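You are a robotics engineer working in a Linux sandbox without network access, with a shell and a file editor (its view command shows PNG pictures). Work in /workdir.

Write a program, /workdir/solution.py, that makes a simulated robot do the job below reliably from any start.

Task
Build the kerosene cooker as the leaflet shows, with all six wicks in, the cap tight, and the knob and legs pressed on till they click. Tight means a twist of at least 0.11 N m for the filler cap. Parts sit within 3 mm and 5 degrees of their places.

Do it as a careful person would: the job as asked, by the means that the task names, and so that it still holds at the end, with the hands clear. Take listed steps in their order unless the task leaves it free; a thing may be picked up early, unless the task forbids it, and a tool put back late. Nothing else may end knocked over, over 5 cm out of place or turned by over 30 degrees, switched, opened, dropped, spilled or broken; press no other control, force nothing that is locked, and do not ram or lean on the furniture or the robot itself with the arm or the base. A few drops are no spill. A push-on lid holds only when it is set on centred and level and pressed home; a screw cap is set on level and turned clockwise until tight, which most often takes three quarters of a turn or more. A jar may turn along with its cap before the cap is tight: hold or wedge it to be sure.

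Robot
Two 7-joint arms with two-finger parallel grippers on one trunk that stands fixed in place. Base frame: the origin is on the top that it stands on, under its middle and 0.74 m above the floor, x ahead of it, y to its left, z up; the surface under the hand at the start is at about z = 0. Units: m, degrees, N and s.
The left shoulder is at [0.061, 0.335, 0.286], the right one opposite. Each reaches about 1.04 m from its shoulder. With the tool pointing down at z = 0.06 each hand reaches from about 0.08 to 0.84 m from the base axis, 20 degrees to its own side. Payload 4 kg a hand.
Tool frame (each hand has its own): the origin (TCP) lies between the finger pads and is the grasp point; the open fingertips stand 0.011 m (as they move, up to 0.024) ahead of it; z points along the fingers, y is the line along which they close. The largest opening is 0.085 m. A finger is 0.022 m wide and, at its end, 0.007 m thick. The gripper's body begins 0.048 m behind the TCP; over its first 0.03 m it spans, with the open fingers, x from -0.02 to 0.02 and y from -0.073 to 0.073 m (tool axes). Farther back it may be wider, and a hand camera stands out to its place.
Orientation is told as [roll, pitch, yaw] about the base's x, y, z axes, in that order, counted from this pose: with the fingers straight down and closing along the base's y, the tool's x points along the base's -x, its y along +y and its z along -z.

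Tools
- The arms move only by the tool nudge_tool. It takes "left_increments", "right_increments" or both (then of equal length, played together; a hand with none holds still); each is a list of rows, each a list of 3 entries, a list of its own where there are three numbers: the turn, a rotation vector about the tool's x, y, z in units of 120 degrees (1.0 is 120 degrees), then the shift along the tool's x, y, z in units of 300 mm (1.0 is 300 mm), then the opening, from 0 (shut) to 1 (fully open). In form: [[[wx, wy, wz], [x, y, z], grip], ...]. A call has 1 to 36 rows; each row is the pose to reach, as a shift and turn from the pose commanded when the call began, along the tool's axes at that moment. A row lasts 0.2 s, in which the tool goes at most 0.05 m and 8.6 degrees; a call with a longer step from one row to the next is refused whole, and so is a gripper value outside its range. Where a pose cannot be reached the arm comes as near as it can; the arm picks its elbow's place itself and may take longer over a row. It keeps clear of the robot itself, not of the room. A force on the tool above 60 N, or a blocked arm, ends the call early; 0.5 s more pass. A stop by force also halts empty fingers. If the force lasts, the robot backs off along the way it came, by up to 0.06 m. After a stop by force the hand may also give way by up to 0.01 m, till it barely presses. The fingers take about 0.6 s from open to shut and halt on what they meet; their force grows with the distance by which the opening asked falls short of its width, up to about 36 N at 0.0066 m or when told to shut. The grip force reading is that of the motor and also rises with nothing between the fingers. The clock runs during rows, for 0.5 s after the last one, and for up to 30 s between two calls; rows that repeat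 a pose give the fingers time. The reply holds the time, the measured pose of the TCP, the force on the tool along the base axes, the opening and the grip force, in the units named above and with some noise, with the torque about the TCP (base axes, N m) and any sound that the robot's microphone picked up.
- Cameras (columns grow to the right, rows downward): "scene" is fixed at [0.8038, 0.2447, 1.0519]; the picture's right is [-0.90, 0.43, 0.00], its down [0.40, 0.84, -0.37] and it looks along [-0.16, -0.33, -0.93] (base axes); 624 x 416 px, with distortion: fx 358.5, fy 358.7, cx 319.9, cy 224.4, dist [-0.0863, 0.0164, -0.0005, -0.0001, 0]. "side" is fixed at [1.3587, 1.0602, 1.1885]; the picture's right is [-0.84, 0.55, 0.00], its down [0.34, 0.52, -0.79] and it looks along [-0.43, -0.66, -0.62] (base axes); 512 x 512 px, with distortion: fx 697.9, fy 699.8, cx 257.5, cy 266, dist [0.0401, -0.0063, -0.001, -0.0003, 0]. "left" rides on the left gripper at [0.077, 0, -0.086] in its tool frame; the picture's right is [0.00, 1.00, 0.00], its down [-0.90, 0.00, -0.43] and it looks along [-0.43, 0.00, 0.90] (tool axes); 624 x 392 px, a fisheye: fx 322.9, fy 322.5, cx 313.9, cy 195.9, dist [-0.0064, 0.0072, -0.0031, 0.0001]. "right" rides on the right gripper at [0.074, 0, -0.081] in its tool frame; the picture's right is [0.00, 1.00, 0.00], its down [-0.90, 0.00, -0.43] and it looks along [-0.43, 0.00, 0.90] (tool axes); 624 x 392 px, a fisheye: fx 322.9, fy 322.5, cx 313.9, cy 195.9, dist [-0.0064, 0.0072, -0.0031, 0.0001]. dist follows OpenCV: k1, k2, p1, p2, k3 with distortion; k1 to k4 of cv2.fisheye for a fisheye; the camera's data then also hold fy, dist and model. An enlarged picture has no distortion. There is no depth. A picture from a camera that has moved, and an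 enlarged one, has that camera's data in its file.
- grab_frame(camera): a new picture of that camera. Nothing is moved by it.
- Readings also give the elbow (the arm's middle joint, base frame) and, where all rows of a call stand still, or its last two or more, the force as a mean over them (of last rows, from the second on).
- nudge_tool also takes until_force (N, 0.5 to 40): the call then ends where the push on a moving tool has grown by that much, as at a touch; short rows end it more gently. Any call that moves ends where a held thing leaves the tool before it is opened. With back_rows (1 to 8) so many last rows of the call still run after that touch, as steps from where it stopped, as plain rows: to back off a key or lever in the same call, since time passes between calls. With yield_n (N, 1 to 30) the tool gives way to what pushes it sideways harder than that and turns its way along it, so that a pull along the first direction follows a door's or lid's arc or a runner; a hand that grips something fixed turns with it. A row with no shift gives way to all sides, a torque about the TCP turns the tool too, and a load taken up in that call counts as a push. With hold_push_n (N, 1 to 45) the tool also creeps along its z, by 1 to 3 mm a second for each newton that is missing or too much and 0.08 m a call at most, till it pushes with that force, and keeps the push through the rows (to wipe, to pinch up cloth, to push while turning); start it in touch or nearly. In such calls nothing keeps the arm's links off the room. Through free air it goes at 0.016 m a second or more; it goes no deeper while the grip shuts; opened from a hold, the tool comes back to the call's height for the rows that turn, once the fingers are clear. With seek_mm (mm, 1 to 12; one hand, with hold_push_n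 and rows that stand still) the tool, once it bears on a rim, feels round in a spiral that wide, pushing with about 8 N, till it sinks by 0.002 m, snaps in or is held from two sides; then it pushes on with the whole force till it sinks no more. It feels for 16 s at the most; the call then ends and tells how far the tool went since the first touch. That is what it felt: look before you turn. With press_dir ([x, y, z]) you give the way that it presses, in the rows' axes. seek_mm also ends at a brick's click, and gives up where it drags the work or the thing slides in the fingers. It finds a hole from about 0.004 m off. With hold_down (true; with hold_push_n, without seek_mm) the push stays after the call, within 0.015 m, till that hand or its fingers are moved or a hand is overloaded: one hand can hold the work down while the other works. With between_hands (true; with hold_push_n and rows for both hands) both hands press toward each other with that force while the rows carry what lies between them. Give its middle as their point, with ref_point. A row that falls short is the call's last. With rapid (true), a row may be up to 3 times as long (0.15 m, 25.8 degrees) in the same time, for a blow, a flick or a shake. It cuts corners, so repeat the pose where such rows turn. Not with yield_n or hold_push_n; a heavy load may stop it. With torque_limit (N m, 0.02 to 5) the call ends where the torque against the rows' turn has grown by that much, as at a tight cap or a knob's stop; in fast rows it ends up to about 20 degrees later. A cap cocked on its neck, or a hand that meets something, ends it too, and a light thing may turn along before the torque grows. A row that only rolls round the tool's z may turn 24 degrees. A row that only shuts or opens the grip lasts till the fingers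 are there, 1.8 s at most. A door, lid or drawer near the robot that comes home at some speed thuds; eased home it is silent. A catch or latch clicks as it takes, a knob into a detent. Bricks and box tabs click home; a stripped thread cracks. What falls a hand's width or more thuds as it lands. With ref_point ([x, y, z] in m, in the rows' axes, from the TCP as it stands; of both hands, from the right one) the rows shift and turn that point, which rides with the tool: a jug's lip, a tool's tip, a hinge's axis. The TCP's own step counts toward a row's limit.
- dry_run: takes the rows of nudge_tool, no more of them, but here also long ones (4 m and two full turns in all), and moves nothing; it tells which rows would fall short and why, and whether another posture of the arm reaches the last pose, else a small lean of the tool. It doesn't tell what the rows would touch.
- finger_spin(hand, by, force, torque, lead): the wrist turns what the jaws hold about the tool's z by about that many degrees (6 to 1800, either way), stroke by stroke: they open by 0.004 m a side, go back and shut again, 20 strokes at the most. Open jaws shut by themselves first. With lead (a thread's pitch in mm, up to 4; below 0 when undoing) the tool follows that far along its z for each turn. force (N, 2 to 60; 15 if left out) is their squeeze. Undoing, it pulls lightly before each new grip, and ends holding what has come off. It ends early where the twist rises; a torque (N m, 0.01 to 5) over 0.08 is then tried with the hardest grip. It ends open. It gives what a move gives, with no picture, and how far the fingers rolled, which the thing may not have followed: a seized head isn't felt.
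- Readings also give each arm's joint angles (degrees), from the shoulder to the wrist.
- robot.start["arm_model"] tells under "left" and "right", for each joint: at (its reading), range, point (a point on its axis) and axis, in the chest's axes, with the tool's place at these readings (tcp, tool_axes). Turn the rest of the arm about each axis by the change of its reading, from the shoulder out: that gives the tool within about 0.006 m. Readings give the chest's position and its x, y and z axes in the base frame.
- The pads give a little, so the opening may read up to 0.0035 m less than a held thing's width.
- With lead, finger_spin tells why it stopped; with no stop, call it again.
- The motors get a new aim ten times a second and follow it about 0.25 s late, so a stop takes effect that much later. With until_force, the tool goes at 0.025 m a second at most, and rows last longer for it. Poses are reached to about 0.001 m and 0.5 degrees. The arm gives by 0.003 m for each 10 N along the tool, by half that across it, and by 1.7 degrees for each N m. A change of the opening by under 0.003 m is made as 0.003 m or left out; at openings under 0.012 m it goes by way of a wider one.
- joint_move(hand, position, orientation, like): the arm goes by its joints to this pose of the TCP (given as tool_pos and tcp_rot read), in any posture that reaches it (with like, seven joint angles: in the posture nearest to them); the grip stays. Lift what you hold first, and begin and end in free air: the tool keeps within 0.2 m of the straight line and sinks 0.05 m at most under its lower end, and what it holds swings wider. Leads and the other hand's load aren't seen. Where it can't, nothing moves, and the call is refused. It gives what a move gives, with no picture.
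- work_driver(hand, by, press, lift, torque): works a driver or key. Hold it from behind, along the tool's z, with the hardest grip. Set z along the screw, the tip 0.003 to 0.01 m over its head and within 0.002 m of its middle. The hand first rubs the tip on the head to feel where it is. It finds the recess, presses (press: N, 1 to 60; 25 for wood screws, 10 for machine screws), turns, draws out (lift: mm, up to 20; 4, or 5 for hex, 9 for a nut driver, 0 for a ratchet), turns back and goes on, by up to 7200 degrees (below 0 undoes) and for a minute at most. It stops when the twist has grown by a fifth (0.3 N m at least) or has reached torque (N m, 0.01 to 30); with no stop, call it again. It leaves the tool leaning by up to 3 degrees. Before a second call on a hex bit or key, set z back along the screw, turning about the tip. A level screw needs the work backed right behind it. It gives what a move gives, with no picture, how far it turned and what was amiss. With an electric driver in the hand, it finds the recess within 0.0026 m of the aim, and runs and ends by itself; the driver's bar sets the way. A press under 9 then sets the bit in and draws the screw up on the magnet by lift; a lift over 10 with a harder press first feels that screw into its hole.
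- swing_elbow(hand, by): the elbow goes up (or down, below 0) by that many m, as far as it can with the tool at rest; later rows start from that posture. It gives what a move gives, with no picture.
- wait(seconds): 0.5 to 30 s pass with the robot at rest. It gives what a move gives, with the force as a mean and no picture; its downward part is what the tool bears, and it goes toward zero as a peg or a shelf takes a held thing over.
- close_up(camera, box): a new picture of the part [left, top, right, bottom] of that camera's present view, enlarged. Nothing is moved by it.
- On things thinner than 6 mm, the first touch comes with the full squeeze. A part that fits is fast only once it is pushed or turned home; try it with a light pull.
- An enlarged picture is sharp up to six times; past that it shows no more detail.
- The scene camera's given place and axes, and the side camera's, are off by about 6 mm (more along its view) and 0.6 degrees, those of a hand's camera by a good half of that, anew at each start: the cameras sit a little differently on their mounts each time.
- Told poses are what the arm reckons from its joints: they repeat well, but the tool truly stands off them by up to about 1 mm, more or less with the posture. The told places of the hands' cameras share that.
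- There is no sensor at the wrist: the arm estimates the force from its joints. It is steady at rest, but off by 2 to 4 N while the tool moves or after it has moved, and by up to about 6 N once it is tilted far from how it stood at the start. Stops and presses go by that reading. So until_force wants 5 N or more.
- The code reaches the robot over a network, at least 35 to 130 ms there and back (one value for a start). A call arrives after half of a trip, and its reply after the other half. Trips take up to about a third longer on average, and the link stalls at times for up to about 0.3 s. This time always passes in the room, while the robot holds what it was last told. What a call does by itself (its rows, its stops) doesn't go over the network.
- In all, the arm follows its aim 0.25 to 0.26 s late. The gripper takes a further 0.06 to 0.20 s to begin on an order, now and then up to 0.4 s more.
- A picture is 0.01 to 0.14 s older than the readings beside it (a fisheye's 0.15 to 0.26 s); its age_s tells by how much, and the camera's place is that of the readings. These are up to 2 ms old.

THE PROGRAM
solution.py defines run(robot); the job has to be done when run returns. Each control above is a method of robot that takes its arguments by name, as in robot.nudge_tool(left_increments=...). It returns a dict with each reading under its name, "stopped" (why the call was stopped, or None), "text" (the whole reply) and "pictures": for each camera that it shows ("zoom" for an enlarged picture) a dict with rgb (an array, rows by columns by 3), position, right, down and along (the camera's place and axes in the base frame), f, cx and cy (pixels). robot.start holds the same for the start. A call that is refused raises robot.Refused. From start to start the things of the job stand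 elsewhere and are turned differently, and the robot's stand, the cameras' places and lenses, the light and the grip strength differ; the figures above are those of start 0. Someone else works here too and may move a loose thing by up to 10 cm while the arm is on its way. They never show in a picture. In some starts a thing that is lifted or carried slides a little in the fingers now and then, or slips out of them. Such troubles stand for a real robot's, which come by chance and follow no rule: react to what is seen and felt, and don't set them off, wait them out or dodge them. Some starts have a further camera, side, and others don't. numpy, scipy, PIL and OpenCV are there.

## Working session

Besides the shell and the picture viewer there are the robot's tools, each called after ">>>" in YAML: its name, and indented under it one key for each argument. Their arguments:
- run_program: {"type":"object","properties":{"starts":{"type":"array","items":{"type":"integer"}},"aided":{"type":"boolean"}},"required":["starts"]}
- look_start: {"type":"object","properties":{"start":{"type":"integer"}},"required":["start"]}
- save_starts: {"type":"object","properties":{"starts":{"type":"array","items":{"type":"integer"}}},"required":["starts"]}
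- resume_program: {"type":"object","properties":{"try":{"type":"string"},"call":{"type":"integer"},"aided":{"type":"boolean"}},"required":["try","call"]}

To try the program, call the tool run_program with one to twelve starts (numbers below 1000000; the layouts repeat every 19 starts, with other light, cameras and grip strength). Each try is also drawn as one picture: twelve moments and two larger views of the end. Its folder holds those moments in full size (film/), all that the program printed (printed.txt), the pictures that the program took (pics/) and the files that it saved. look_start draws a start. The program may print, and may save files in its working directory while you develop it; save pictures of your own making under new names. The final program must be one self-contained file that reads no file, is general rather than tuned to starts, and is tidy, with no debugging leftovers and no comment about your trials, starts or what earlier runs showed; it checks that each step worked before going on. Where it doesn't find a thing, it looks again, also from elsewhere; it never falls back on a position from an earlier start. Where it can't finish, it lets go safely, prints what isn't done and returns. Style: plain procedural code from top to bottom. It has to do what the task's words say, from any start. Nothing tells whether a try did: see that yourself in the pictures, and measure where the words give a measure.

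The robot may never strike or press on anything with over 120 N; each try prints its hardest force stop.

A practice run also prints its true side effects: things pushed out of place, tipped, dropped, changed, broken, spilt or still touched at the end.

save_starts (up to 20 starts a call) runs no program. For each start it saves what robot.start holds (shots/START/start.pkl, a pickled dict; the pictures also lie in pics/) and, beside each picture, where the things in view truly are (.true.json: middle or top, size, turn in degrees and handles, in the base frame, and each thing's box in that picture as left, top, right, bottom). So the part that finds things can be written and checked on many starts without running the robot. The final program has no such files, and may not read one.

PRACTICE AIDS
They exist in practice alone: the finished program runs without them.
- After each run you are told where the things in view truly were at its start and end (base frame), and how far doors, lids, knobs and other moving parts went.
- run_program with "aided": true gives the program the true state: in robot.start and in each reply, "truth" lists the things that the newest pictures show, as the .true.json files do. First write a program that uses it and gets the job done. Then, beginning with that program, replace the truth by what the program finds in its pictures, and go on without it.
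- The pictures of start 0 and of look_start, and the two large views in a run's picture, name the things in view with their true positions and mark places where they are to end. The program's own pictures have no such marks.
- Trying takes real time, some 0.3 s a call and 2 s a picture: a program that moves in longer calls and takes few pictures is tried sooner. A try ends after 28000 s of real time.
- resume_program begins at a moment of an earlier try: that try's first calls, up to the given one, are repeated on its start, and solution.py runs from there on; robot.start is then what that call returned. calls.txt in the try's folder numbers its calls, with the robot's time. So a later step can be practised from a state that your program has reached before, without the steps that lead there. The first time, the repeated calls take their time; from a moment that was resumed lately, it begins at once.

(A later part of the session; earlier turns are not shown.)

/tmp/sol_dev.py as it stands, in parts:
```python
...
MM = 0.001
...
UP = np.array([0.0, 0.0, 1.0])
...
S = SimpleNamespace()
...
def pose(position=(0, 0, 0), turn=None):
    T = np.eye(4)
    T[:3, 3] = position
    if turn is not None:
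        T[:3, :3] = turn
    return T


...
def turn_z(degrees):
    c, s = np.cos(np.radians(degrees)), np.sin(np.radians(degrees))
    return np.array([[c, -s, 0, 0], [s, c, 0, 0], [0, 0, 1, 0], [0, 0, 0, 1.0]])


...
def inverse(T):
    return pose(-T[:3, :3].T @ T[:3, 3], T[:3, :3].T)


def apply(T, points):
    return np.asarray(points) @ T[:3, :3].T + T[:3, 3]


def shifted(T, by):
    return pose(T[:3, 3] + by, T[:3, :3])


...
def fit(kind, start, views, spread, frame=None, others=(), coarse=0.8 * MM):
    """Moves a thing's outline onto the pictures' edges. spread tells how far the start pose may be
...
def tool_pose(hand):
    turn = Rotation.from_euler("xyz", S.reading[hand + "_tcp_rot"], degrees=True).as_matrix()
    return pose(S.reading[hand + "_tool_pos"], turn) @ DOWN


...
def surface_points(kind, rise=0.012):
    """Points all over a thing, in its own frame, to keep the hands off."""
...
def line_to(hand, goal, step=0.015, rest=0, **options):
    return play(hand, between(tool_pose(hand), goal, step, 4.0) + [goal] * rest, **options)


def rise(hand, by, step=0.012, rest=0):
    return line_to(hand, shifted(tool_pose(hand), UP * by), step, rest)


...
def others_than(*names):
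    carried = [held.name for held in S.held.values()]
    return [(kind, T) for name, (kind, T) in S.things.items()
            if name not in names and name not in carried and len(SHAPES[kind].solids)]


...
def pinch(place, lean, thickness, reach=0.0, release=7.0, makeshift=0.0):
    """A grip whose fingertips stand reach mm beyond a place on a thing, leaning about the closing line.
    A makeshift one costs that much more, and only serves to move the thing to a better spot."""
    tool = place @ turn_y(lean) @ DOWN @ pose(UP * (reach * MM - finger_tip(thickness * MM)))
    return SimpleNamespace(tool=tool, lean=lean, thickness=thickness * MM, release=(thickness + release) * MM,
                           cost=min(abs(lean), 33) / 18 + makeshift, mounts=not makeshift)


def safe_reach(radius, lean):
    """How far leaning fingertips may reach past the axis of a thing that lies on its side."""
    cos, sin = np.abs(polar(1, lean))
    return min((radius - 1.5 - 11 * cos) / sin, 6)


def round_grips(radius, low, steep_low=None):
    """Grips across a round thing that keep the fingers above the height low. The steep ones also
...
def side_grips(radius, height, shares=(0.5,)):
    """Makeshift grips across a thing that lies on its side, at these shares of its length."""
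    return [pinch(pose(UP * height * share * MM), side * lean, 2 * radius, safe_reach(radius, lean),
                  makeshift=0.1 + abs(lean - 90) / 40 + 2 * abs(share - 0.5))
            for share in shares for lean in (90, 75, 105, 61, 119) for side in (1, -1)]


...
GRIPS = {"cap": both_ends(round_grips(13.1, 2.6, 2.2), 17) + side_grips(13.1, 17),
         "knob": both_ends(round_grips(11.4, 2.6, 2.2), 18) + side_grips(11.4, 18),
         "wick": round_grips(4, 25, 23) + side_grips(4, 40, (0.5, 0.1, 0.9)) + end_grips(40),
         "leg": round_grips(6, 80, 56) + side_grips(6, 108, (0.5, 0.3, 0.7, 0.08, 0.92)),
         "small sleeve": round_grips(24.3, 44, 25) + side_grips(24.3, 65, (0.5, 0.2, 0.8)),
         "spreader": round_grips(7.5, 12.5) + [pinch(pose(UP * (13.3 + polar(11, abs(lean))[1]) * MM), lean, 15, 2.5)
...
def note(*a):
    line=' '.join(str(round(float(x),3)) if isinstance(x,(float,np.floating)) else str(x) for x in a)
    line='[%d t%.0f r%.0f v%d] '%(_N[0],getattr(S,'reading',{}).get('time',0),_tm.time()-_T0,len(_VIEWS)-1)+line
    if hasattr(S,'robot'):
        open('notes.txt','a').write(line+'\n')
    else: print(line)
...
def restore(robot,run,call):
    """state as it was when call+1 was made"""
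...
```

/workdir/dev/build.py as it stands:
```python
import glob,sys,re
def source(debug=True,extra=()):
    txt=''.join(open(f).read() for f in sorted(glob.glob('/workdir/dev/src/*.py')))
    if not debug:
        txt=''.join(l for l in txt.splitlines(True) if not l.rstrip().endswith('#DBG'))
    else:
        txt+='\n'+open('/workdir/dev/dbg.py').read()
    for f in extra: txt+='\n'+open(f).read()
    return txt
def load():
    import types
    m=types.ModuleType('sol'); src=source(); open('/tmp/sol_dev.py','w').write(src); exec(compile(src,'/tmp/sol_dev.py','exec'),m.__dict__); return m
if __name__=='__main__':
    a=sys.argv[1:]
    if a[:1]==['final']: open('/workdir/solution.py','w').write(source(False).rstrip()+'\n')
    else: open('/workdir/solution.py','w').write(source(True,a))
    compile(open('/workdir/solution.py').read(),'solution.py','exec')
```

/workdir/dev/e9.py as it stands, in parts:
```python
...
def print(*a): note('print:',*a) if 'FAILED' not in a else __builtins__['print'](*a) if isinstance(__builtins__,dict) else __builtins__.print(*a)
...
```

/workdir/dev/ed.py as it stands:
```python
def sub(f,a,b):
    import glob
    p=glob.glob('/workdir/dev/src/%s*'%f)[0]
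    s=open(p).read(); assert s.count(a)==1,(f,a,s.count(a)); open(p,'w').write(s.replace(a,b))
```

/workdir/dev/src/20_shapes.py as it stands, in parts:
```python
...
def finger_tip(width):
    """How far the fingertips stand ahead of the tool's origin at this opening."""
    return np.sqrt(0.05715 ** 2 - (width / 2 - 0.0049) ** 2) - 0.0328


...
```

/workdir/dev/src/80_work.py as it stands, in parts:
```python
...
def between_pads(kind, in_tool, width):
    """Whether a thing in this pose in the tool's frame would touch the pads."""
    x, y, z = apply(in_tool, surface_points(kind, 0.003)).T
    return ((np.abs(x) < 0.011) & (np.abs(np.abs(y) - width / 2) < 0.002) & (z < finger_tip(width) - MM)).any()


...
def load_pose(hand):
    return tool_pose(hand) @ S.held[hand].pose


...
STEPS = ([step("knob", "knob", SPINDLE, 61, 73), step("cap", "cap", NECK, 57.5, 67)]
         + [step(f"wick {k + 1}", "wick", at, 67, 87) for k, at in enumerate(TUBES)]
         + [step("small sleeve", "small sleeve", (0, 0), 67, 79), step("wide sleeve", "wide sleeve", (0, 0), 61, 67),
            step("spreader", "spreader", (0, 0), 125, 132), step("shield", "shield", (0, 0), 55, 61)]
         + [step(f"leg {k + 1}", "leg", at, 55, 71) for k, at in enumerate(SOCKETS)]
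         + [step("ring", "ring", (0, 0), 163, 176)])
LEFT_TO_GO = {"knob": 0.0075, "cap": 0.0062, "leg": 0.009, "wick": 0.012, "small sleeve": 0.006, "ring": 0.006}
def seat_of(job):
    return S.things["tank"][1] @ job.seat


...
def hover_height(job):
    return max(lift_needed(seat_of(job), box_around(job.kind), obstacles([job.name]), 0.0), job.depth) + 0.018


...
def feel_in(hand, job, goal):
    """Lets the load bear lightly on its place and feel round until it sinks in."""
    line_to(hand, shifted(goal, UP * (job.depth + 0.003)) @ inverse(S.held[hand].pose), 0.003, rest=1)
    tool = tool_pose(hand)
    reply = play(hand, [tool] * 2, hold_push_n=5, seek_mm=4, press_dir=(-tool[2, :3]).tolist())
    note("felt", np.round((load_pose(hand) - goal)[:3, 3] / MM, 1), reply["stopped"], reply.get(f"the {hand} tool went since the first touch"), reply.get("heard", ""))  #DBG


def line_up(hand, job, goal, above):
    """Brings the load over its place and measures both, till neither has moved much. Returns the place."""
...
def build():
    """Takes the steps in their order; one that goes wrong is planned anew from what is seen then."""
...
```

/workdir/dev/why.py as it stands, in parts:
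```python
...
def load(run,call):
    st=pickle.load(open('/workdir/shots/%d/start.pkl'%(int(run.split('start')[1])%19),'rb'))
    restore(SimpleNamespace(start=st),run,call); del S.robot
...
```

```bash
cd /workdir; python3 - <<'EOF'
import json,glob
f=sorted(glob.glob('/workdir/shots/0/pics/*scene*.true.json')+glob.glob('/workdir/shots/0/*scene*.true.json'))[0]
d=json.load(open(f)); print(str(d)[:900])
EOF
```

```text
{'time_s': 0.0, 'things': [{'name': 'cooker tank', 'centre': [0.609, -0.059, 0.044], 'size': [0.21, 0.21, 0.087], 'yaw': -110.0, 'tilt': 0, 'foot_top_z': [0.0, 0.087], 'box': [297, 202, 367, 273]}, {'name': 'wick', 'centre': [0.664, 0.151, 0.029], 'size': [0.008, 0.008, 0.04], 'yaw': 86.0, 'tilt': 0, 'foot_top_z': [0.009, 0.049]}, {'name': 'wick', 'centre': [0.667, 0.191, 0.029], 'size': [0.008, 0.008, 0.04], 'yaw': 86.0, 'tilt': 0, 'foot_top_z': [0.009, 0.049]}, {'name': 'wick', 'centre': [0.67, 0.231, 0.029], 'size': [0.008, 0.008, 0.04], 'yaw': 86.0, 'tilt': 0, 'foot_top_z': [0.009, 0.049]}, {'name': 'wick', 'centre': [0.673, 0.271, 0.029], 'size': [0.008, 0.008, 0.04], 'yaw': 86.0, 'tilt': 0, 'foot_top_z': [0.009, 0.049]}, {'name': 'wick', 'centre': [0.676, 0.311, 0.029], 'size': [0.008, 0.008, 0.04], 'yaw': 86.0, 'tilt': 0, 'foot_top_z': [0.009, 0.049]}, {'name': 'wick', 'centre': [
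```

```bash
cd /workdir/dev; grep -n "def measure_load" -A22 ../src_021_backup/80_work.py | cut -c1-170; cat > t58.py <<'EOF'
import build,sys,glob,pickle
M=build.load(); globals().update(M.__dict__)
rows=[]
for f in sorted(glob.glob('/tmp/loads/wick_022*')):
    d=pickle.load(open(f,'rb')); d['rgb']=d['rgb'].astype(np.float32); v=SimpleNamespace(**d)
    S.mount_error=v.mount_error; S.things=v.things; S.held={k:SimpleNamespace(**h) for k,h in v.held.items()}
    h=S.held[v.camera]
    if h.grip.lean: continue
    e,pads=v.tool@h.pose,v.tool@pose(UP*.015); r=[]
    for look in ('wick ends','wick'):
        for sp,c in (((0.8,0.5,0.4,0.5,0.8,0.5),.8),((1.5,.5,1.5,1,2,1),.8)):
            T,s=fit(look,e,[v],sp,pads,others_than(),c*MM); U=inverse(v.tool)@T
            r+=[*((U-h.pose)[:3,3]*1000),s]
    rows.append(r)
    if 'start30' in f: print(f[11:],np.round(r,2))
rows=np.array(rows); print(np.round(np.median(rows,0),2).reshape(4,4)); print(np.round((np.quantile(rows,.84,0)-np.quantile(rows,.16,0))/2,2).reshape(4,4))
EOF
OMP_NUM_THREADS=1 python3 t58.py
```

```text
86:def measure_load(hand):
87-    """Finds how the load really sits in the fingers; it may have slid or swung."""
88-    held = S.held[hand]
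89-    kind, hiding = held.kind, others_than()
90-    view = photograph(hand, middle_of(kind, tool_pose(hand) @ held.pose), size_of(kind) + 0.008)
91-    check_load(hand)
92-    expected, pads = view.tool @ held.pose, view.tool @ pose(UP * 0.015)
93-    T, share = fit(kind, expected, [view], (0.8, 0.5, 0.4, 0.5, 0.8, 0.5), pads, hiding)
94-    loose, loose_share = fit(kind, expected, [view], (2.5, 0.5, 3, 1, 5, 1), pads, hiding, coarse=1.6 * MM)
95-    if max(share, loose_share) < 0.6:
96-        slides = [shifted(pads @ turn_y(swing) @ inverse(pads) @ expected, -UP * down * MM)
97-                  for swing in range(-24, 25, 3) for down in range(-6, 16, 2)]
98-        for _, rough in best_matches(kind, [view], slides, grid((0, 0), 0.003, 0.0015), 0.0015, 3):
99-            other = fit(kind, rough, [view], (1.5, 1.5, 1.5, 1, 2, 1), pads, hiding)
100-            loose, loose_share = max((loose, loose_share), other, key=lambda found: found[1])
101-    note("load", share, np.round((inverse(view.tool) @ T - held.pose)[:3, 3] / MM, 1), turn_between(T, expected), "loose", loose_share, np.round((inverse(view.tool) @
102-    if loose_share > share + 0.05:
103-        T, share = loose, loose_share
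104-    if share > 0.35:
105-        held.pose = inverse(view.tool) @ keep_spin(kind, expected, T)
106-
107-
108-def let_go(hand):
wick_022_start30_23.pkl [-0.53  0.25 -0.11  0.67 -0.39  0.25 -0.37  0.69 -0.38  0.26 -0.17  0.66 -0.25  0.26 -0.43  0.68]
wick_022_start30_25.pkl [-0.09 -0.3  -0.17  0.67  0.05 -0.3  -0.44  0.69  0.05 -0.3  -0.22  0.69  0.14 -0.31 -0.41  0.7 ]
wick_022_start30_29.pkl [-0.17 -0.26 -0.14  0.72 -0.16 -0.26 -0.16  0.72 -0.06 -0.27 -0.15  0.74 -0.06 -0.28 -0.16  0.74]
wick_022_start30_33.pkl [-0.48 -0.36 -0.22  0.7  -0.35 -0.37 -0.47  0.72 -0.39 -0.39 -0.19  0.75 -0.28 -0.4  -0.4   0.75]
wick_022_start30_35.pkl [ 0.04  0.15 -0.14  0.65  0.14  0.15 -0.32  0.65  0.15  0.13 -0.13  0.68  0.21  0.13 -0.26  0.68]
wick_022_start30_39.pkl [ 0.02 -0.07 -0.47  0.64  0.26 -0.08 -0.93  0.66  0.12 -0.09 -0.48  0.67  0.38 -0.1  -0.99  0.69]
wick_022_start30_41.pkl [ 0.09  0.01 -0.23  0.7   0.2   0.01 -0.45  0.7   0.18  0.01 -0.21  0.72  0.3   0.   -0.44  0.72]
wick_022_start30_45.pkl [-0.13 -0.35 -0.1   0.74 -0.09 -0.35 -0.18  0.74 -0.03 -0.37 -0.1   0.77  0.01 -0.38 -0.17  0.77]
wick_022_start30_47.pkl [ 0.03  0.16 -0.16  0.72  0.15  0.16 -0.38  0.72  0.14  0.15 -0.15  0.76  0.2   0.15 -0.28  0.76]
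wick_022_start30_51.pkl [ 0.08 -0.23  0.04  0.63  0.41 -0.25 -0.61  0.66  0.21 -0.25  0.01  0.67  0.37 -0.27 -0.33  0.68]
wick_022_start30_53.pkl [ 0.16  0.1  -0.23  0.65  0.3   0.1  -0.51  0.65  0.27  0.1  -0.25  0.69  0.4   0.1  -0.51  0.68]
[[-0.07  0.06 -0.1   0.69]
 [-0.03  0.06 -0.19  0.69]
 [ 0.05  0.07 -0.08  0.66]
 [ 0.12  0.09 -0.16  0.66]]
[[0.28 0.29 0.12 0.05]
 [0.32 0.29 0.25 0.06]
 [0.27 0.3  0.17 0.08]
 [0.35 0.3  0.4  0.08]]
```

```bash
cd /workdir/dev; cat > /tmp/p.py <<'EOF'
from ed import sub
sub('20','''[(2.93, 40), (3.92, 38.9), (3.92, 1), (2.93, 0)], [(3.92, 1, 39)], [(0, 3.9, 0.8, 39)],''','''[(2.93, 40), (3.92, 38.9), (3.92, 1.1), (2.93, 0)], [(3.92, 1, 39)], [(0, 3.9, 1, 39)],''')
sub('20','''[(2.93, 40), (3.92, 38.9), (3.92, 0.8)], solids=[(0, 3.9, 0.8, 39)]),''','''[(2.93, 40), (3.92, 38.9), (3.92, 1.1)], solids=[(0, 3.9, 1, 39)]),''')
EOF
PYTHONPATH=. python3 /tmp/p.py; cd ../runs; sed -n '/take wick 6/,/take wide/p' 022_start30/notes.txt | cut -c1-260; sed -n '/^18[3-9] /p;/^19[0-1] /p' 022_start30/trace.txt | cut -c1-420; cat /tmp/o56_0.txt /tmp/o56_1.txt
```

```text
[169 t414 r783 v48] take wick 6 left lean 0 True cost 0.603
[171 t417 r788 v49] look wick 6 0.757 [673.9 227.8 9.0] tilt 0.0 hd -23 yaw -180.0 [-0.4  0.1  0. ]
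[174 t423 r794 v49] gripped 7.4 22.1 [-0.1 -0.7  0.3]
[177 t428 r804 v50] tank 0.786 [572.4 33.9 -0.1] tilt 0.0 hd 161 yaw 0.6 [ 0.1 -0.1  0. ]
[178 t428 r807 v51] load 0.631 [ 0.1 -0.2  0. ] 0.826 loose 0.662 [ 0.5 -0.3 -0.7] 0.904
[180 t432 r813 v51] lowered [ 0.4  0.2 17.8] True [-0.5, 1.5, 0.9] 
[183 t434 r819 v52] tank 0.786 [572.5 33.7 -0.2] tilt 0.0 hd 164 yaw 0.6 [ 0.1 -0.2 -0.2]
[184 t434 r822 v53] load 0.654 [ 0.2  0.1 -0.2] 0.178 loose 0.652 [ 0.3  0.1 -0.6] 0.168
[187 t456 r864 v53] felt [-4.   3.7  0.3] None [-0.0033, 0.0038, -0.0001] 
[190 t460 r871 v54] seat wick 6 0.465 [-0.3  0.7  7. ] 4.278
[192 t464 r878 v55] tank 0.75 [569.3 36.7 -0.0] tilt 0.0 hd 177 yaw 0.5 [-3.2  3.   0.2]
[193 t464 r880 v56] seat wick 6 0.677 [ 0.1  0.1 -0.1] 0.22
[193 t464 r881 v56] take small sleeve right lean 0 True cost 0.476
[196 t472 r891 v57] look small sleeve 0.802 [681.5 -390.0 9.0] tilt 0.0 hd 121 yaw -151.2 [ 0.3  0.3 -0. ]
[199 t478 r899 v57] gripped 48.8 21.8 [-0.   0.7  0.7]
[202 t485 r914 v58] tank 0.769 [569.1 36.1 -0.2] tilt 0.0 hd 98 yaw 0.2 [-0.2 -0.6 -0.2]
[203 t485 r916 v59] load 0.741 [ 0.1 -0.7 -0.3] 0.235 loose 0.738 [ 0.2 -0.7 -0.3] 0.246
[205 t490 r925 v59] lowered [1.  0.  0.5] False [-0.8, 0.0, 4.6] 
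[208 t493 r931 v60] seat small sleeve 0.855 [ 0.9 -0.3  0.7] 0.281
[208 t493 r932 v60] take wide sleeve left lean 0 True cost 1.673
185 t435.9 nudge_tool left n2 {} p[601.   17.1 145.8] rot[0.4, 0.4, -179.5] F[-0.1, 1.7, 1.6] M[-0.3, -0.08, -0.15] w7.4 g22 j7 -27 sw -5 []
186 t437.3 nudge_tool left n4 {} p[601.5  17.3 139.4] rot[0.6, 0.2, -180.0] F[1.2, 1.8, 0.8] M[-0.27, 0.12, -0.1] w7.4 g22 j7 -26 sw -5 []
187 t456.2 nudge_tool left n2 {'hold_push_n': 5, 'seek_mm': 4, 'press_dir': [-0.0034906514152236094, -0.01047172031855341, 0.9999390773573494]} p[598.1  21.4 116.6] rot[1.0, -0.2, -179.8] F[-0.3, -0.3, 5.3] M[-0.21, -0.11, -0.19] w7.4 g22 j7 -26 sw -5 ['the left tool went since the first touch: [-0.0033, 0.0038, -0.0001]']
188 t457.8 nudge_tool left n2 {} p[598.1  21.5 116.6] rot[1.1, -0.2, -179.8] F[0.0, 0.4, -0.8] M[-0.14, -0.16, -0.19] w14.4 g0 j7 -26 sw -5 []
189 t459.6 nudge_tool left n6 {} p[597.4  21.8 167.7] rot[1.1, -0.2, -179.8] F[-0.8, 1.6, 0.4] M[-0.37, -0.21, -0.15] w14.4 g0 j7 -26 sw -5 []
191 t464.1 nudge_tool left n16 {} p[603.7  20.6 220.2] rot[-0.1, -14.9, -89.8] F[-0.9, 1.1, -1.1] M[-0.23, -0.29, -0.05] w14.4 g0 j7 -101 sw -14 []
== leg
== leg
leg_020_start4_189             0.22 -> 0.48 merit 0.39 (0.22) [ -4.9  -0.6 -21.4] 10.9
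leg_020_start8_79              0.50 -> 0.56 merit 0.54 (0.49) [ 0.9  0.  -1.8] 0.4
leg_021_start19_95             0.39 -> 0.84 merit 0.78 (0.38) [-3.7  0.2 10.1] 1.6
```

```bash
cd /workdir/dev; cat > /tmp/p.py <<'EOF'
from ed import sub
sub('80','''def feel_in(hand, job, goal):
    """Lets the load bear lightly on its place and feel round until it sinks in."""
    line_to(hand, shifted(goal, UP * (job.depth + 0.003)) @ inverse(S.held[hand].pose), 0.003, rest=1)
    tool = tool_pose(hand)
''','''def feel_in(hand, goal):
    """Lets the load bear lightly on what is just under it and feel round until it sinks in."""
    tool = tool_pose(hand)
''')
sub('80','''    held, above = S.held[hand], hover_height(job)
    for attempt in range(4):
        goal = line_up(hand, job, goal, above)
        line_to(hand, shifted(goal, UP * (above - 0.009)) @ inverse(held.pose), 0.006)
        if job.kind in ("knob", "cap") or attempt % 2:
            if above > job.depth + 0.02:
                lower(hand, shifted(goal, UP * (job.depth + 0.006)), 10, 0)
            if (load_pose(hand) - goal)[2, 3] < job.depth + 0.013:
                feel_in(hand, job, goal)
        else:
            lower(hand, goal, 10, 1.5 * MM)
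        off = (load_pose(hand) - goal)[:3, 3]
        if off[2] < LEFT_TO_GO.get(job.kind, 0.0035) and np.linalg.norm(off[:2]) < 0.01:
            return
        S.upset = True
        rise(hand, above - off[2], 0.006, rest=1)
''','''    held, above, left_to_go = S.held[hand], hover_height(job), LEFT_TO_GO.get(job.kind, 0.0035)
    for attempt in range(4):
        goal = line_up(hand, job, goal, above)
        line_to(hand, shifted(goal, UP * (above - 0.009)) @ inverse(held.pose), 0.006)
        if job.kind in ("knob", "cap"):
            if above > job.depth + 0.02:
                lower(hand, shifted(goal, UP * (job.depth + 0.006)), 10, 0)
            if height_over(hand, goal) < job.depth + 0.013:
                line_to(hand, shifted(goal, UP * (job.depth + 0.003)) @ inverse(held.pose), 0.003, rest=1)
                feel_in(hand, goal)
        else:
            lower(hand, goal, 10, 1.5 * MM)
            if left_to_go <= height_over(hand, goal) < job.depth + (0.003 if attempt else -0.001):
                feel_in(hand, goal)
        if height_over(hand, goal) < left_to_go and np.linalg.norm((load_pose(hand) - goal)[:2, 3]) < 0.01:
            return
        S.upset = True
        rise(hand, above - height_over(hand, goal), 0.006, rest=1)
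''')
sub('80','''def lower(hand, goal, force, deeper):''','''def height_over(hand, goal):
    return (load_pose(hand) - goal)[2, 3]


def lower(hand, goal, force, deeper):''')
sub('80','''        if (load_pose(hand) - goal)[2, 3] < 0.003:
''','''        if height_over(hand, goal) < 0.003:
''')
sub('80','''    end = shifted(tool_pose(hand), -UP * ((load_pose(hand) - seat_of(job))[2, 3] + 0.006))
''','''    end = shifted(tool_pose(hand), -UP * (height_over(hand, seat_of(job)) + 0.006))
''')
EOF
PYTHONPATH=. python3 /tmp/p.py; cd ../runs; for r in 021_* 022_*; do awk -v r=$r '/ take /{w=$6" "$7} /lowered|felt/{if (w !~ /wick/ && ($0 ~ /felt/ && w !~ /knob|cap/ || $0 ~ / True /)) print r, w, $0}' $r/notes.txt | cut -c1-150; done | awk '{print}' | grep -v "leg [123] .* [5-8]\.[0-9]*\] True" | head -60; cat /tmp/o56_0.txt /tmp/o56_1.txt
```

```text
021_start19 wide sleeve [186 t446 r906 v53] lowered [ 0.8  1.4 61.7] True [-0.2, -1.7, 0.6] 
021_start19 wide sleeve [192 t453 r931 v55] lowered [ 1.1 -0.9 51.9] True [1.2, -4.2, 0.8] 
== leg
== leg
leg_020_start4_189             0.22 -> 0.48 merit 0.39 (0.22) [ -4.9  -0.6 -21.4] 10.9
leg_020_start8_79              0.50 -> 0.56 merit 0.54 (0.49) [ 0.9  0.  -1.8] 0.4
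leg_021_start19_95             0.39 -> 0.84 merit 0.78 (0.38) [-3.7  0.2 10.1] 1.6
```

```bash
cd /workdir/dev; cat > t59.py <<'EOF'
import build
M=build.load(); globals().update(M.__dict__)
for kind,grips in GRIPS.items():
    bad=[]
    for g in grips:
        for dw in (0,-1.5,1):
            for spin in (0,7,20,33) if kind not in('ring','shield','wide sleeve') else (0,):
                if not between_pads(kind,inverse(g.tool)@turn_z(spin),g.thickness+dw*MM): bad.append((g.lean,g.mounts,dw,spin))
    print(kind,len(grips),bad)
EOF
python3 t59.py;  cat /tmp/o56_0.txt /tmp/o56_1.txt; cd ../runs; for k in "wide sleeve" shield ring spreader "small sleeve" leg cap knob; do echo $k $(cat 022_*/notes.txt | awk -v k="take $k" '/ take /{w=index($0,k)} w&&/gripped/{print $6}' | sort -n | uniq | tr '\n' ' '); done
```

```text
cap 30 []
knob 30 []
wick 41 [(119, False, 0, 0), (119, False, 0, 7), (119, False, 0, 20), (119, False, -1.5, 0), (119, False, -1.5, 7), (119, False, 1, 0), (119, False, 1, 7), (119, False, 1, 20), (119, False, 1, 33), (-119, False, 0, 0), (-119, False, 0, 7), (-119, False, 0, 20), (-119, False, -1.5, 0), (-119, False, -1.5, 7), (-119, False, 1, 0), (-119, False, 1, 7), (-119, False, 1, 20), (-119, False, 1, 33), (61, False, 0, 0), (61, False, 0, 7), (61, False, 0, 20), (61, False, -1.5, 0), (61, False, -1.5, 7), (61, False, 1, 0), (61, False, 1, 7), (61, False, 1, 20), (61, False, 1, 33), (-61, False, 0, 0), (-61, False, 0, 7), (-61, False, 0, 20), (-61, False, -1.5, 0), (-61, False, -1.5, 7), (-61, False, 1, 0), (-61, False, 1, 7), (-61, False, 1, 20), (-61, False, 1, 33)]
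leg 58 []
small sleeve 40 []
spreader 9 []
wide sleeve 14 []
shield 14 []
ring 14 []
== leg
== leg
leg_020_start4_189             0.22 -> 0.48 merit 0.39 (0.22) [ -4.9  -0.6 -21.4] 10.9
leg_020_start8_79              0.50 -> 0.56 merit 0.54 (0.49) [ 0.9  0.  -1.8] 0.4
leg_021_start19_95             0.39 -> 0.84 merit 0.78 (0.38) [-3.7  0.2 10.1] 1.6
wide sleeve 3.9 4.0 4.1
shield 0.0 3.2 3.5 3.6 4.0 4.1
ring 5.9 6.0 6.1
spreader 14.7 14.8 14.9
small sleeve 48.3 48.4 48.7 48.8 48.9
leg 11.5 11.6 11.9 12.0 12.1
cap 25.5 25.6 25.7 25.9 26.0 26.1
knob 22.4 22.5 22.6 22.7 22.8 22.9
```

```bash
cd /workdir/dev; cat > /tmp/p.py <<'EOF'
from ed import sub
txt='''def between_pads(kind, in_tool, width):
    """Whether a thing in this pose in the tool's frame would touch the pads."""
    x, y, z = apply(in_tool, surface_points(kind, 0.003)).T
    return ((np.abs(x) < 0.011) & (np.abs(np.abs(y) - width / 2) < 0.002) & (z < finger_tip(width) - MM)).any()


'''
sub('80',txt,'')
sub('70','def round_grips(',txt+'def round_grips(')
sub('70','''def side_grips(radius, height, shares=(0.5,)):
    """Makeshift grips across a thing that lies on its side, at these shares of its length."""
    return [pinch(pose(UP * height * share * MM), side * lean, 2 * radius, safe_reach(radius, lean),
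                  makeshift=0.1 + abs(lean - 90) / 40 + 2 * abs(share - 0.5))
            for share in shares for lean in (90, 75, 105, 61, 119) for side in (1, -1)]
''','''def side_grips(kind, radius, height, shares=(0.5,)):
    """Makeshift grips across a thing that lies on its side, at these shares of its length."""
    grips = [pinch(pose(UP * height * share * MM), side * lean, 2 * radius, safe_reach(radius, lean),
                   makeshift=0.1 + abs(lean - 90) / 40 + 2 * abs(share - 0.5))
             for share in shares for lean in (90, 75, 105, 61, 119) for side in (1, -1)]
    return [grip for grip in grips if between_pads(kind, inverse(grip.tool), grip.thickness)]
''')
sub('70','side_grips(13.1, 17)','side_grips("cap", 13.1, 17)')
sub('70','side_grips(11.4, 18)','side_grips("knob", 11.4, 18)')
sub('70','side_grips(4, 40,','side_grips("wick", 4, 40,')
sub('70','side_grips(6, 108,','side_grips("leg", 6, 108,')
sub('70','side_grips(24.3, 65,','side_grips("small sleeve", 24.3, 65,')
EOF
PYTHONPATH=. python3 /tmp/p.py; python3 t59.py | cut -c1-100; ps aux | grep t56 | head; sleep 240; cat /tmp/o56_0.txt /tmp/o56_1.txt
```

```text
cap 30 []
knob 30 []
wick 37 []
leg 58 []
small sleeve 40 []
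spreader 9 []
wide sleeve 14 []
shield 14 []
ring 14 []
agent     8649  0.0  0.0   7696  3252 ?        S    18:11   0:00 timeout 900 python3 t56.py cap 0
agent     8651  0.0  0.0   7696  3224 ?        S    18:11   0:00 timeout 900 python3 t56.py cap 1
agent     8667  0.0  0.0   4320  2640 ?        S    18:11   0:00 grep t56
== leg
39
== cap
cap_020_start14_38             0.49 -> 0.75 merit 0.71 (0.48) [ 4.3  0.4 -4. ] 4.8
cap_021_start28_25             0.76 -> 0.82 merit 0.80 (0.75) [ 0.7 -0.3  2.8] 8.3
19
== knob
== leg
leg_020_start4_189             0.22 -> 0.48 merit 0.39 (0.22) [ -4.9  -0.6 -21.4] 10.9
leg_020_start8_79              0.50 -> 0.56 merit 0.54 (0.49) [ 0.9  0.  -1.8] 0.4
leg_021_start19_95             0.39 -> 0.84 merit 0.78 (0.38) [-3.7  0.2 10.1] 1.6
39
== cap
cap_022_start36_20             0.64 -> 0.69 merit 0.67 (0.63) [-1.  -0.2  2.1] 2.0
19
== knob
```

```bash
sleep 560; cat /tmp/o56_0.txt /tmp/o56_1.txt | grep -v leg_
```

```text
== leg
39
== cap
cap_020_start14_38             0.49 -> 0.75 merit 0.71 (0.48) [ 4.3  0.4 -4. ] 4.8
cap_021_start28_25             0.76 -> 0.82 merit 0.80 (0.75) [ 0.7 -0.3  2.8] 8.3
19
== knob
20
== small-sleeve
13
== spreader
14
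== ring
17
== wide-sleeve
wide-sleeve_021_start19_53     0.13 -> 0.79 merit 0.64 (0.12) [-54.1   3.8  -9.9] 45.2
wide-sleeve_022_start29_61     0.47 -> 0.83 merit 0.80 (0.46) [-0.7 -0.7  2.2] 1.5
14
== shield
== leg
39
== cap
cap_022_start36_20             0.64 -> 0.69 merit 0.67 (0.63) [-1.  -0.2  2.1] 2.0
19
== knob
knob_022_start38_15            0.70 -> 0.70 merit 0.69 (0.70) [ 0.8  0.1 -1.5] 0.4
19
== small-sleeve
13
== spreader
spreader_022_start29_65        0.30 -> 0.71 merit 0.68 (0.28) [-1.7 -1.1  5.3] 0.8
13
== ring
16
== wide-sleeve
wide-sleeve_021_start19_55     0.12 -> 0.82 merit 0.64 (0.12) [-70.6   3.4 -28.8] 64.8
14
== shield
14
```

```bash
cd /workdir/dev; sed -n '76,88p' ../runs/022_start37/notes.txt | cut -c1-200; cat e9.py; cat > e10.py <<'EOF'
def run(robot):
    restore(robot,'022_start37',161)
    S.done_n=len(S.done)
    del STEPS[8:]
    try:
        build()
    except (Again, Trouble, robot.Refused) as reason:
        note("stopped:", reason); print(reason)
    note("end", len(S.done))
EOF
python3 build.py e10.py
```

```text
[138 t381 r726 v41] load 0.75 [-1.9 -1.2 -0.2] 0.692 loose 0.774 [-1.7 -1.3 -0.2] 1.144
[140 t385 r732 v41] lowered [-0.1 -0.1 21.8] True [-0.7, 0.8, 0.2] 
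[143 t387 r739 v42] tank 0.734 [551.5 44.2 0.1] tilt 0.0 hd -158 yaw -104.6 [-0.1  0.2 -0.1]
[144 t387 r741 v43] load 0.661 [-1.9 -1.7 -0.1] 1.123 loose 0.659 [-2.  -1.6 -0.1] 1.746
[147 t397 r758 v43] felt [-3.6  3.1 -0.2] stopped in row 2 (left hand): it sank and bears again, or is held from two sides; the commanded pose is now the measured one [-0.0037, 0.003, -0.0219] 
[150 t400 r764 v44] seat wick 5 0.512 [ 0.1  0.6 20.3] 1.075
[152 t405 r772 v45] tank 0.777 [552.4 44.4 -0.3] tilt 0.0 hd -160 yaw -104.6 [ 0.9  0.1 -0.4]
[153 t405 r774 v46] seat wick 5 0.132 [-0.   0.1  1.3] 0.245
[153 t405 r774 v46] again: the wick 5 is not where it was
[157 t411 r814 v48] find wick 5 0.455 [482.2 98.0 59.0] tilt 90.0 hd -78 yaw -78.5
[161 t443 r852 v50] examine wick 5 0.449 0.569 [482.7 97.3 58.8] tilt 89.9 hd -78 yaw -78.4
[161 t443 r852 v50] take wick 5 left lean 50 True cost 4.831
[163 t448 r859 v51] second look wick 5 0.492 0.681 [482.4 97.9 58.9] tilt 89.8 hd -79 yaw -78.6
import random as _rnd
_play=play; _D=SimpleNamespace(at=None,rng=None)
def play(hand,path,**options):
    if _D.at is not None and hand in S.held and not options and len(path)>7 and np.linalg.norm((path[-1]-tool_pose(hand))[:2,3])>.05:
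        k=min(int(_D.at*len(path)),len(path)-1,30); _D.at=None
        start=inverse(tool_pose(hand)); rows=[]; w=min(S.held[hand].width+.012,OPEN)
        for i,T in enumerate((path+[path[-1]]*4)[:k+4]):
            st=start@T; rows.append([(np.degrees(rotvec_of(st))/120).tolist(),(st[:3,3]/.3).tolist(),w/OPEN if i>=k else 0])
        note('DROP',S.held[hand].name,k,len(path),fmt(path[k]@S.held[hand].pose))
        reply=command('nudge_tool',**{hand+'_increments':rows}); S.opening[hand]=w
        rise(hand,.04); set_opening(hand,0)
        return dict(reply,stopped='the held thing left the tool')
    return _play(hand,path,**options)
def run(robot):
    set_up(robot); rng=_rnd.Random(str(robot.start['left_tool_pos'])+str(robot.start['pictures']['scene']['f'])+SALT)
    survey()
    for job in STEPS:
        _D.at=rng.uniform(.1,FAR) if rng.random()<CHANCE.get(job.kind,.5) else None
        try: complete(job)
        except Trouble as e:
            print('FAILED',job.name,e); note('FAILED',job.name,e); put_back_loads(); S.bumps=0
    note('end',len(S.done))
def print(*a): note('print:',*a) if 'FAILED' not in a else __builtins__['print'](*a) if isinstance(__builtins__,dict) else __builtins__.print(*a)
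SALT='a'; FAR=1.0; CHANCE={'wick':.35,'leg':.55}
```

>>> resume_program:
  try: "022_start37"
  call: 161

```text
start 37: the program ran to its end; ended at 510 s after 30 calls; force stops 0; side effects: none; picture: runs/023_start37/film.png
truly, at the start (base frame, m): cooker tank middle [0.556, 0.046, 0.044], turned -12.0 degrees; wick middle [0.667, 0.244, 0.029], turned 89.0 degrees; wick middle [0.668, 0.284, 0.029], turned 89.0 degrees; wick middle [0.669, 0.323, 0.029], turned 89.0 degrees; wick middle [0.67, 0.363, 0.029], turned 89.0 degrees; wick middle [0.671, 0.403, 0.029], turned 89.0 degrees; wick middle [0.672, 0.443, 0.029], turned 89.0 degrees; small flame sleeve middle [0.668, -0.426, 0.024], turned 179.0 degrees; wide flame sleeve middle [0.54, -0.161, 0.047], turned 88.0 degrees; heat shield middle [0.53, -0.309, 0.059], turned 88.0 degrees; flame spreader middle [0.675, -0.225, 0.022], turned -153.0 degrees; pan ring middle [0.495, 0.343, 0.023], turned -88.0 degrees; filler cap middle [0.7, -0.12, 0.018], turned -117.0 degrees; wick knob middle [0.639, 0.323, 0.018], turned 102.0 degrees; cooker leg middle [0.43, -0.308, 0.07], turned 88.0 degrees; cooker leg middle [0.432, -0.238, 0.07], turned 88.0 degrees
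truly, at the end (base frame, m): cooker tank middle [0.551, 0.044, 0.044], turned -15.0 degrees; wick middle [0.528, 0.02, 0.087], turned 60.0 degrees; wick middle [0.519, 0.053, 0.087], turned 132.0 degrees; wick middle [0.543, 0.076, 0.087], turned 44.0 degrees; wick middle [0.575, 0.068, 0.087], turned 44.0 degrees; wick middle [0.584, 0.035, 0.087], turned 29.0 degrees; wick middle [0.561, 0.01, 0.087], turned 17.0 degrees; small flame sleeve middle [0.668, -0.426, 0.024], turned 179.0 degrees; wide flame sleeve middle [0.54, -0.161, 0.047], turned 88.0 degrees; heat shield middle [0.53, -0.309, 0.059], turned 88.0 degrees; flame spreader middle [0.675, -0.225, 0.022], turned -153.0 degrees; pan ring middle [0.495, 0.343, 0.023], turned -88.0 degrees; filler cap middle [0.53, -0.037, 0.066], turned -90.0 degrees; wick knob middle [0.633, 0.066, 0.07], turned 84.0 degrees; cooker leg middle [0.43, -0.308, 0.07], turned 88.0 degrees; cooker leg middle [0.432, -0.238, 0.07], turned 88.0 degrees
```

```bash
cd /workdir/dev; cut -c1-170 ../runs/023_start37/notes.txt | head -12; python3 build.py; cp -r src /workdir/src_024_backup
cat stats.py | head -40
```

```text
[161 t443 r587 v-1] take wick 5 left lean 50 True cost 4.831
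[163 t446 r592 v0] second look wick 5 0.479 0.635 [482.2 98.1 58.9] tilt 89.6 hd -79 yaw -78.6
[163 t446 r592 v0] look wick 5 0.817 [490.1 58.8 59.2] tilt 90.6 hd 101 yaw 101.5 [-0.7  0.6  0.3]
[166 t452 r598 v0] gripped 7.7 27.8 [-0.8 -0.5 -0.2]
[169 t460 r609 v1] tank 0.658 [552.2 43.8 0.2] tilt 0.1 hd 155 yaw -104.6 [-0.2 -0.6  0.5]
[170 t460 r616 v2] load 0.153 [ 0.6  0.9 -0.5] 1.375 loose 0.614 [-0.8  0.9 -2.6] 1.238
[172 t470 r633 v2] lowered [ 0.3 -0.8  1.9] False [-0.9, 0.8, 7.1] 
[175 t474 r640 v3] seat wick 5 0.474 [-0.2  0.4  0. ] 0.656
[175 t474 r640 v3] take wick 6 left lean 0 True cost 0.832
[179 t486 r655 v4] look wick 6 0.701 [668.2 243.5 9.0] tilt 0.1 hd -157 yaw -75.0 [-0.9 -1.4  0. ]
[182 t492 r662 v4] gripped 7.9 27.3 [0.5 0.6 0.4]
[185 t497 r673 v5] tank 0.753 [552.0 44.5 0.2] tilt 0.0 hd 174 yaw -104.5 [-0.3  0.7  0.1]
import sys,glob,re,collections,numpy as np
pat=sys.argv[1]
seat=collections.defaultdict(list); load=collections.defaultdict(list); low=collections.defaultdict(list)
for f in sorted(glob.glob('/workdir/runs/%s/notes.txt'%pat)):
    cur=None
    for l in open(f):
        t=l.split('] ',1)[1]
        m=re.match(r'take ([a-z ]+?)( \d)? (left|right)',t)
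        if m: cur=m.group(1)
        m=re.match(r'seat ([a-z ]+?)( \d)? ([\d.]+) \[(.*)\] ([\d.]+)',t)
        if m: seat[m.group(1)].append((float(m.group(3)),*map(float,m.group(4).split()),float(m.group(5)),f.split('/')[-2],l.split(']')[0]))
        m=re.match(r'load ([\d.]+) .* loose ([\d.]+)',t)
        if m: load[cur].append((max(float(m.group(1)),float(m.group(2))),f.split('/')[-2],l.split(']')[0]))
        m=re.match(r'lowered \[(.*?)\] (\w+)',t)
        if m: low[cur].append((*map(float,m.group(1).split()),m.group(2),f.split('/')[-2],l.split(']')[0]))
for k,v in seat.items():
    s=np.array([x[:5] for x in v]); print('SEAT',k,len(v),'share',np.round(np.percentile(s[:,0],[0,5,25,50]),2),'z',np.round(np.percentile(s[:,3],[0,5,50,95,100]),1),'tilt',np.round(np.percentile(s[:,4],[50,95,100]),1), [x[5:] for x in sorted(v)[:2]])
for k,v in load.items():
    s=np.array([x[0] for x in v]); print('LOAD',k,len(v),np.round(np.percentile(s,[0,5,25,50]),2),sorted(v)[:3])
for k,v in low.items():
    print('LOW',k,len(v),'stopped',[(x[:3],x[4][4:],x[5].split()[0]) for x in v if x[3]=='True' and k not in('leg',)][:8], 'n stopped',sum(x[3]=='True' for x in v))
```

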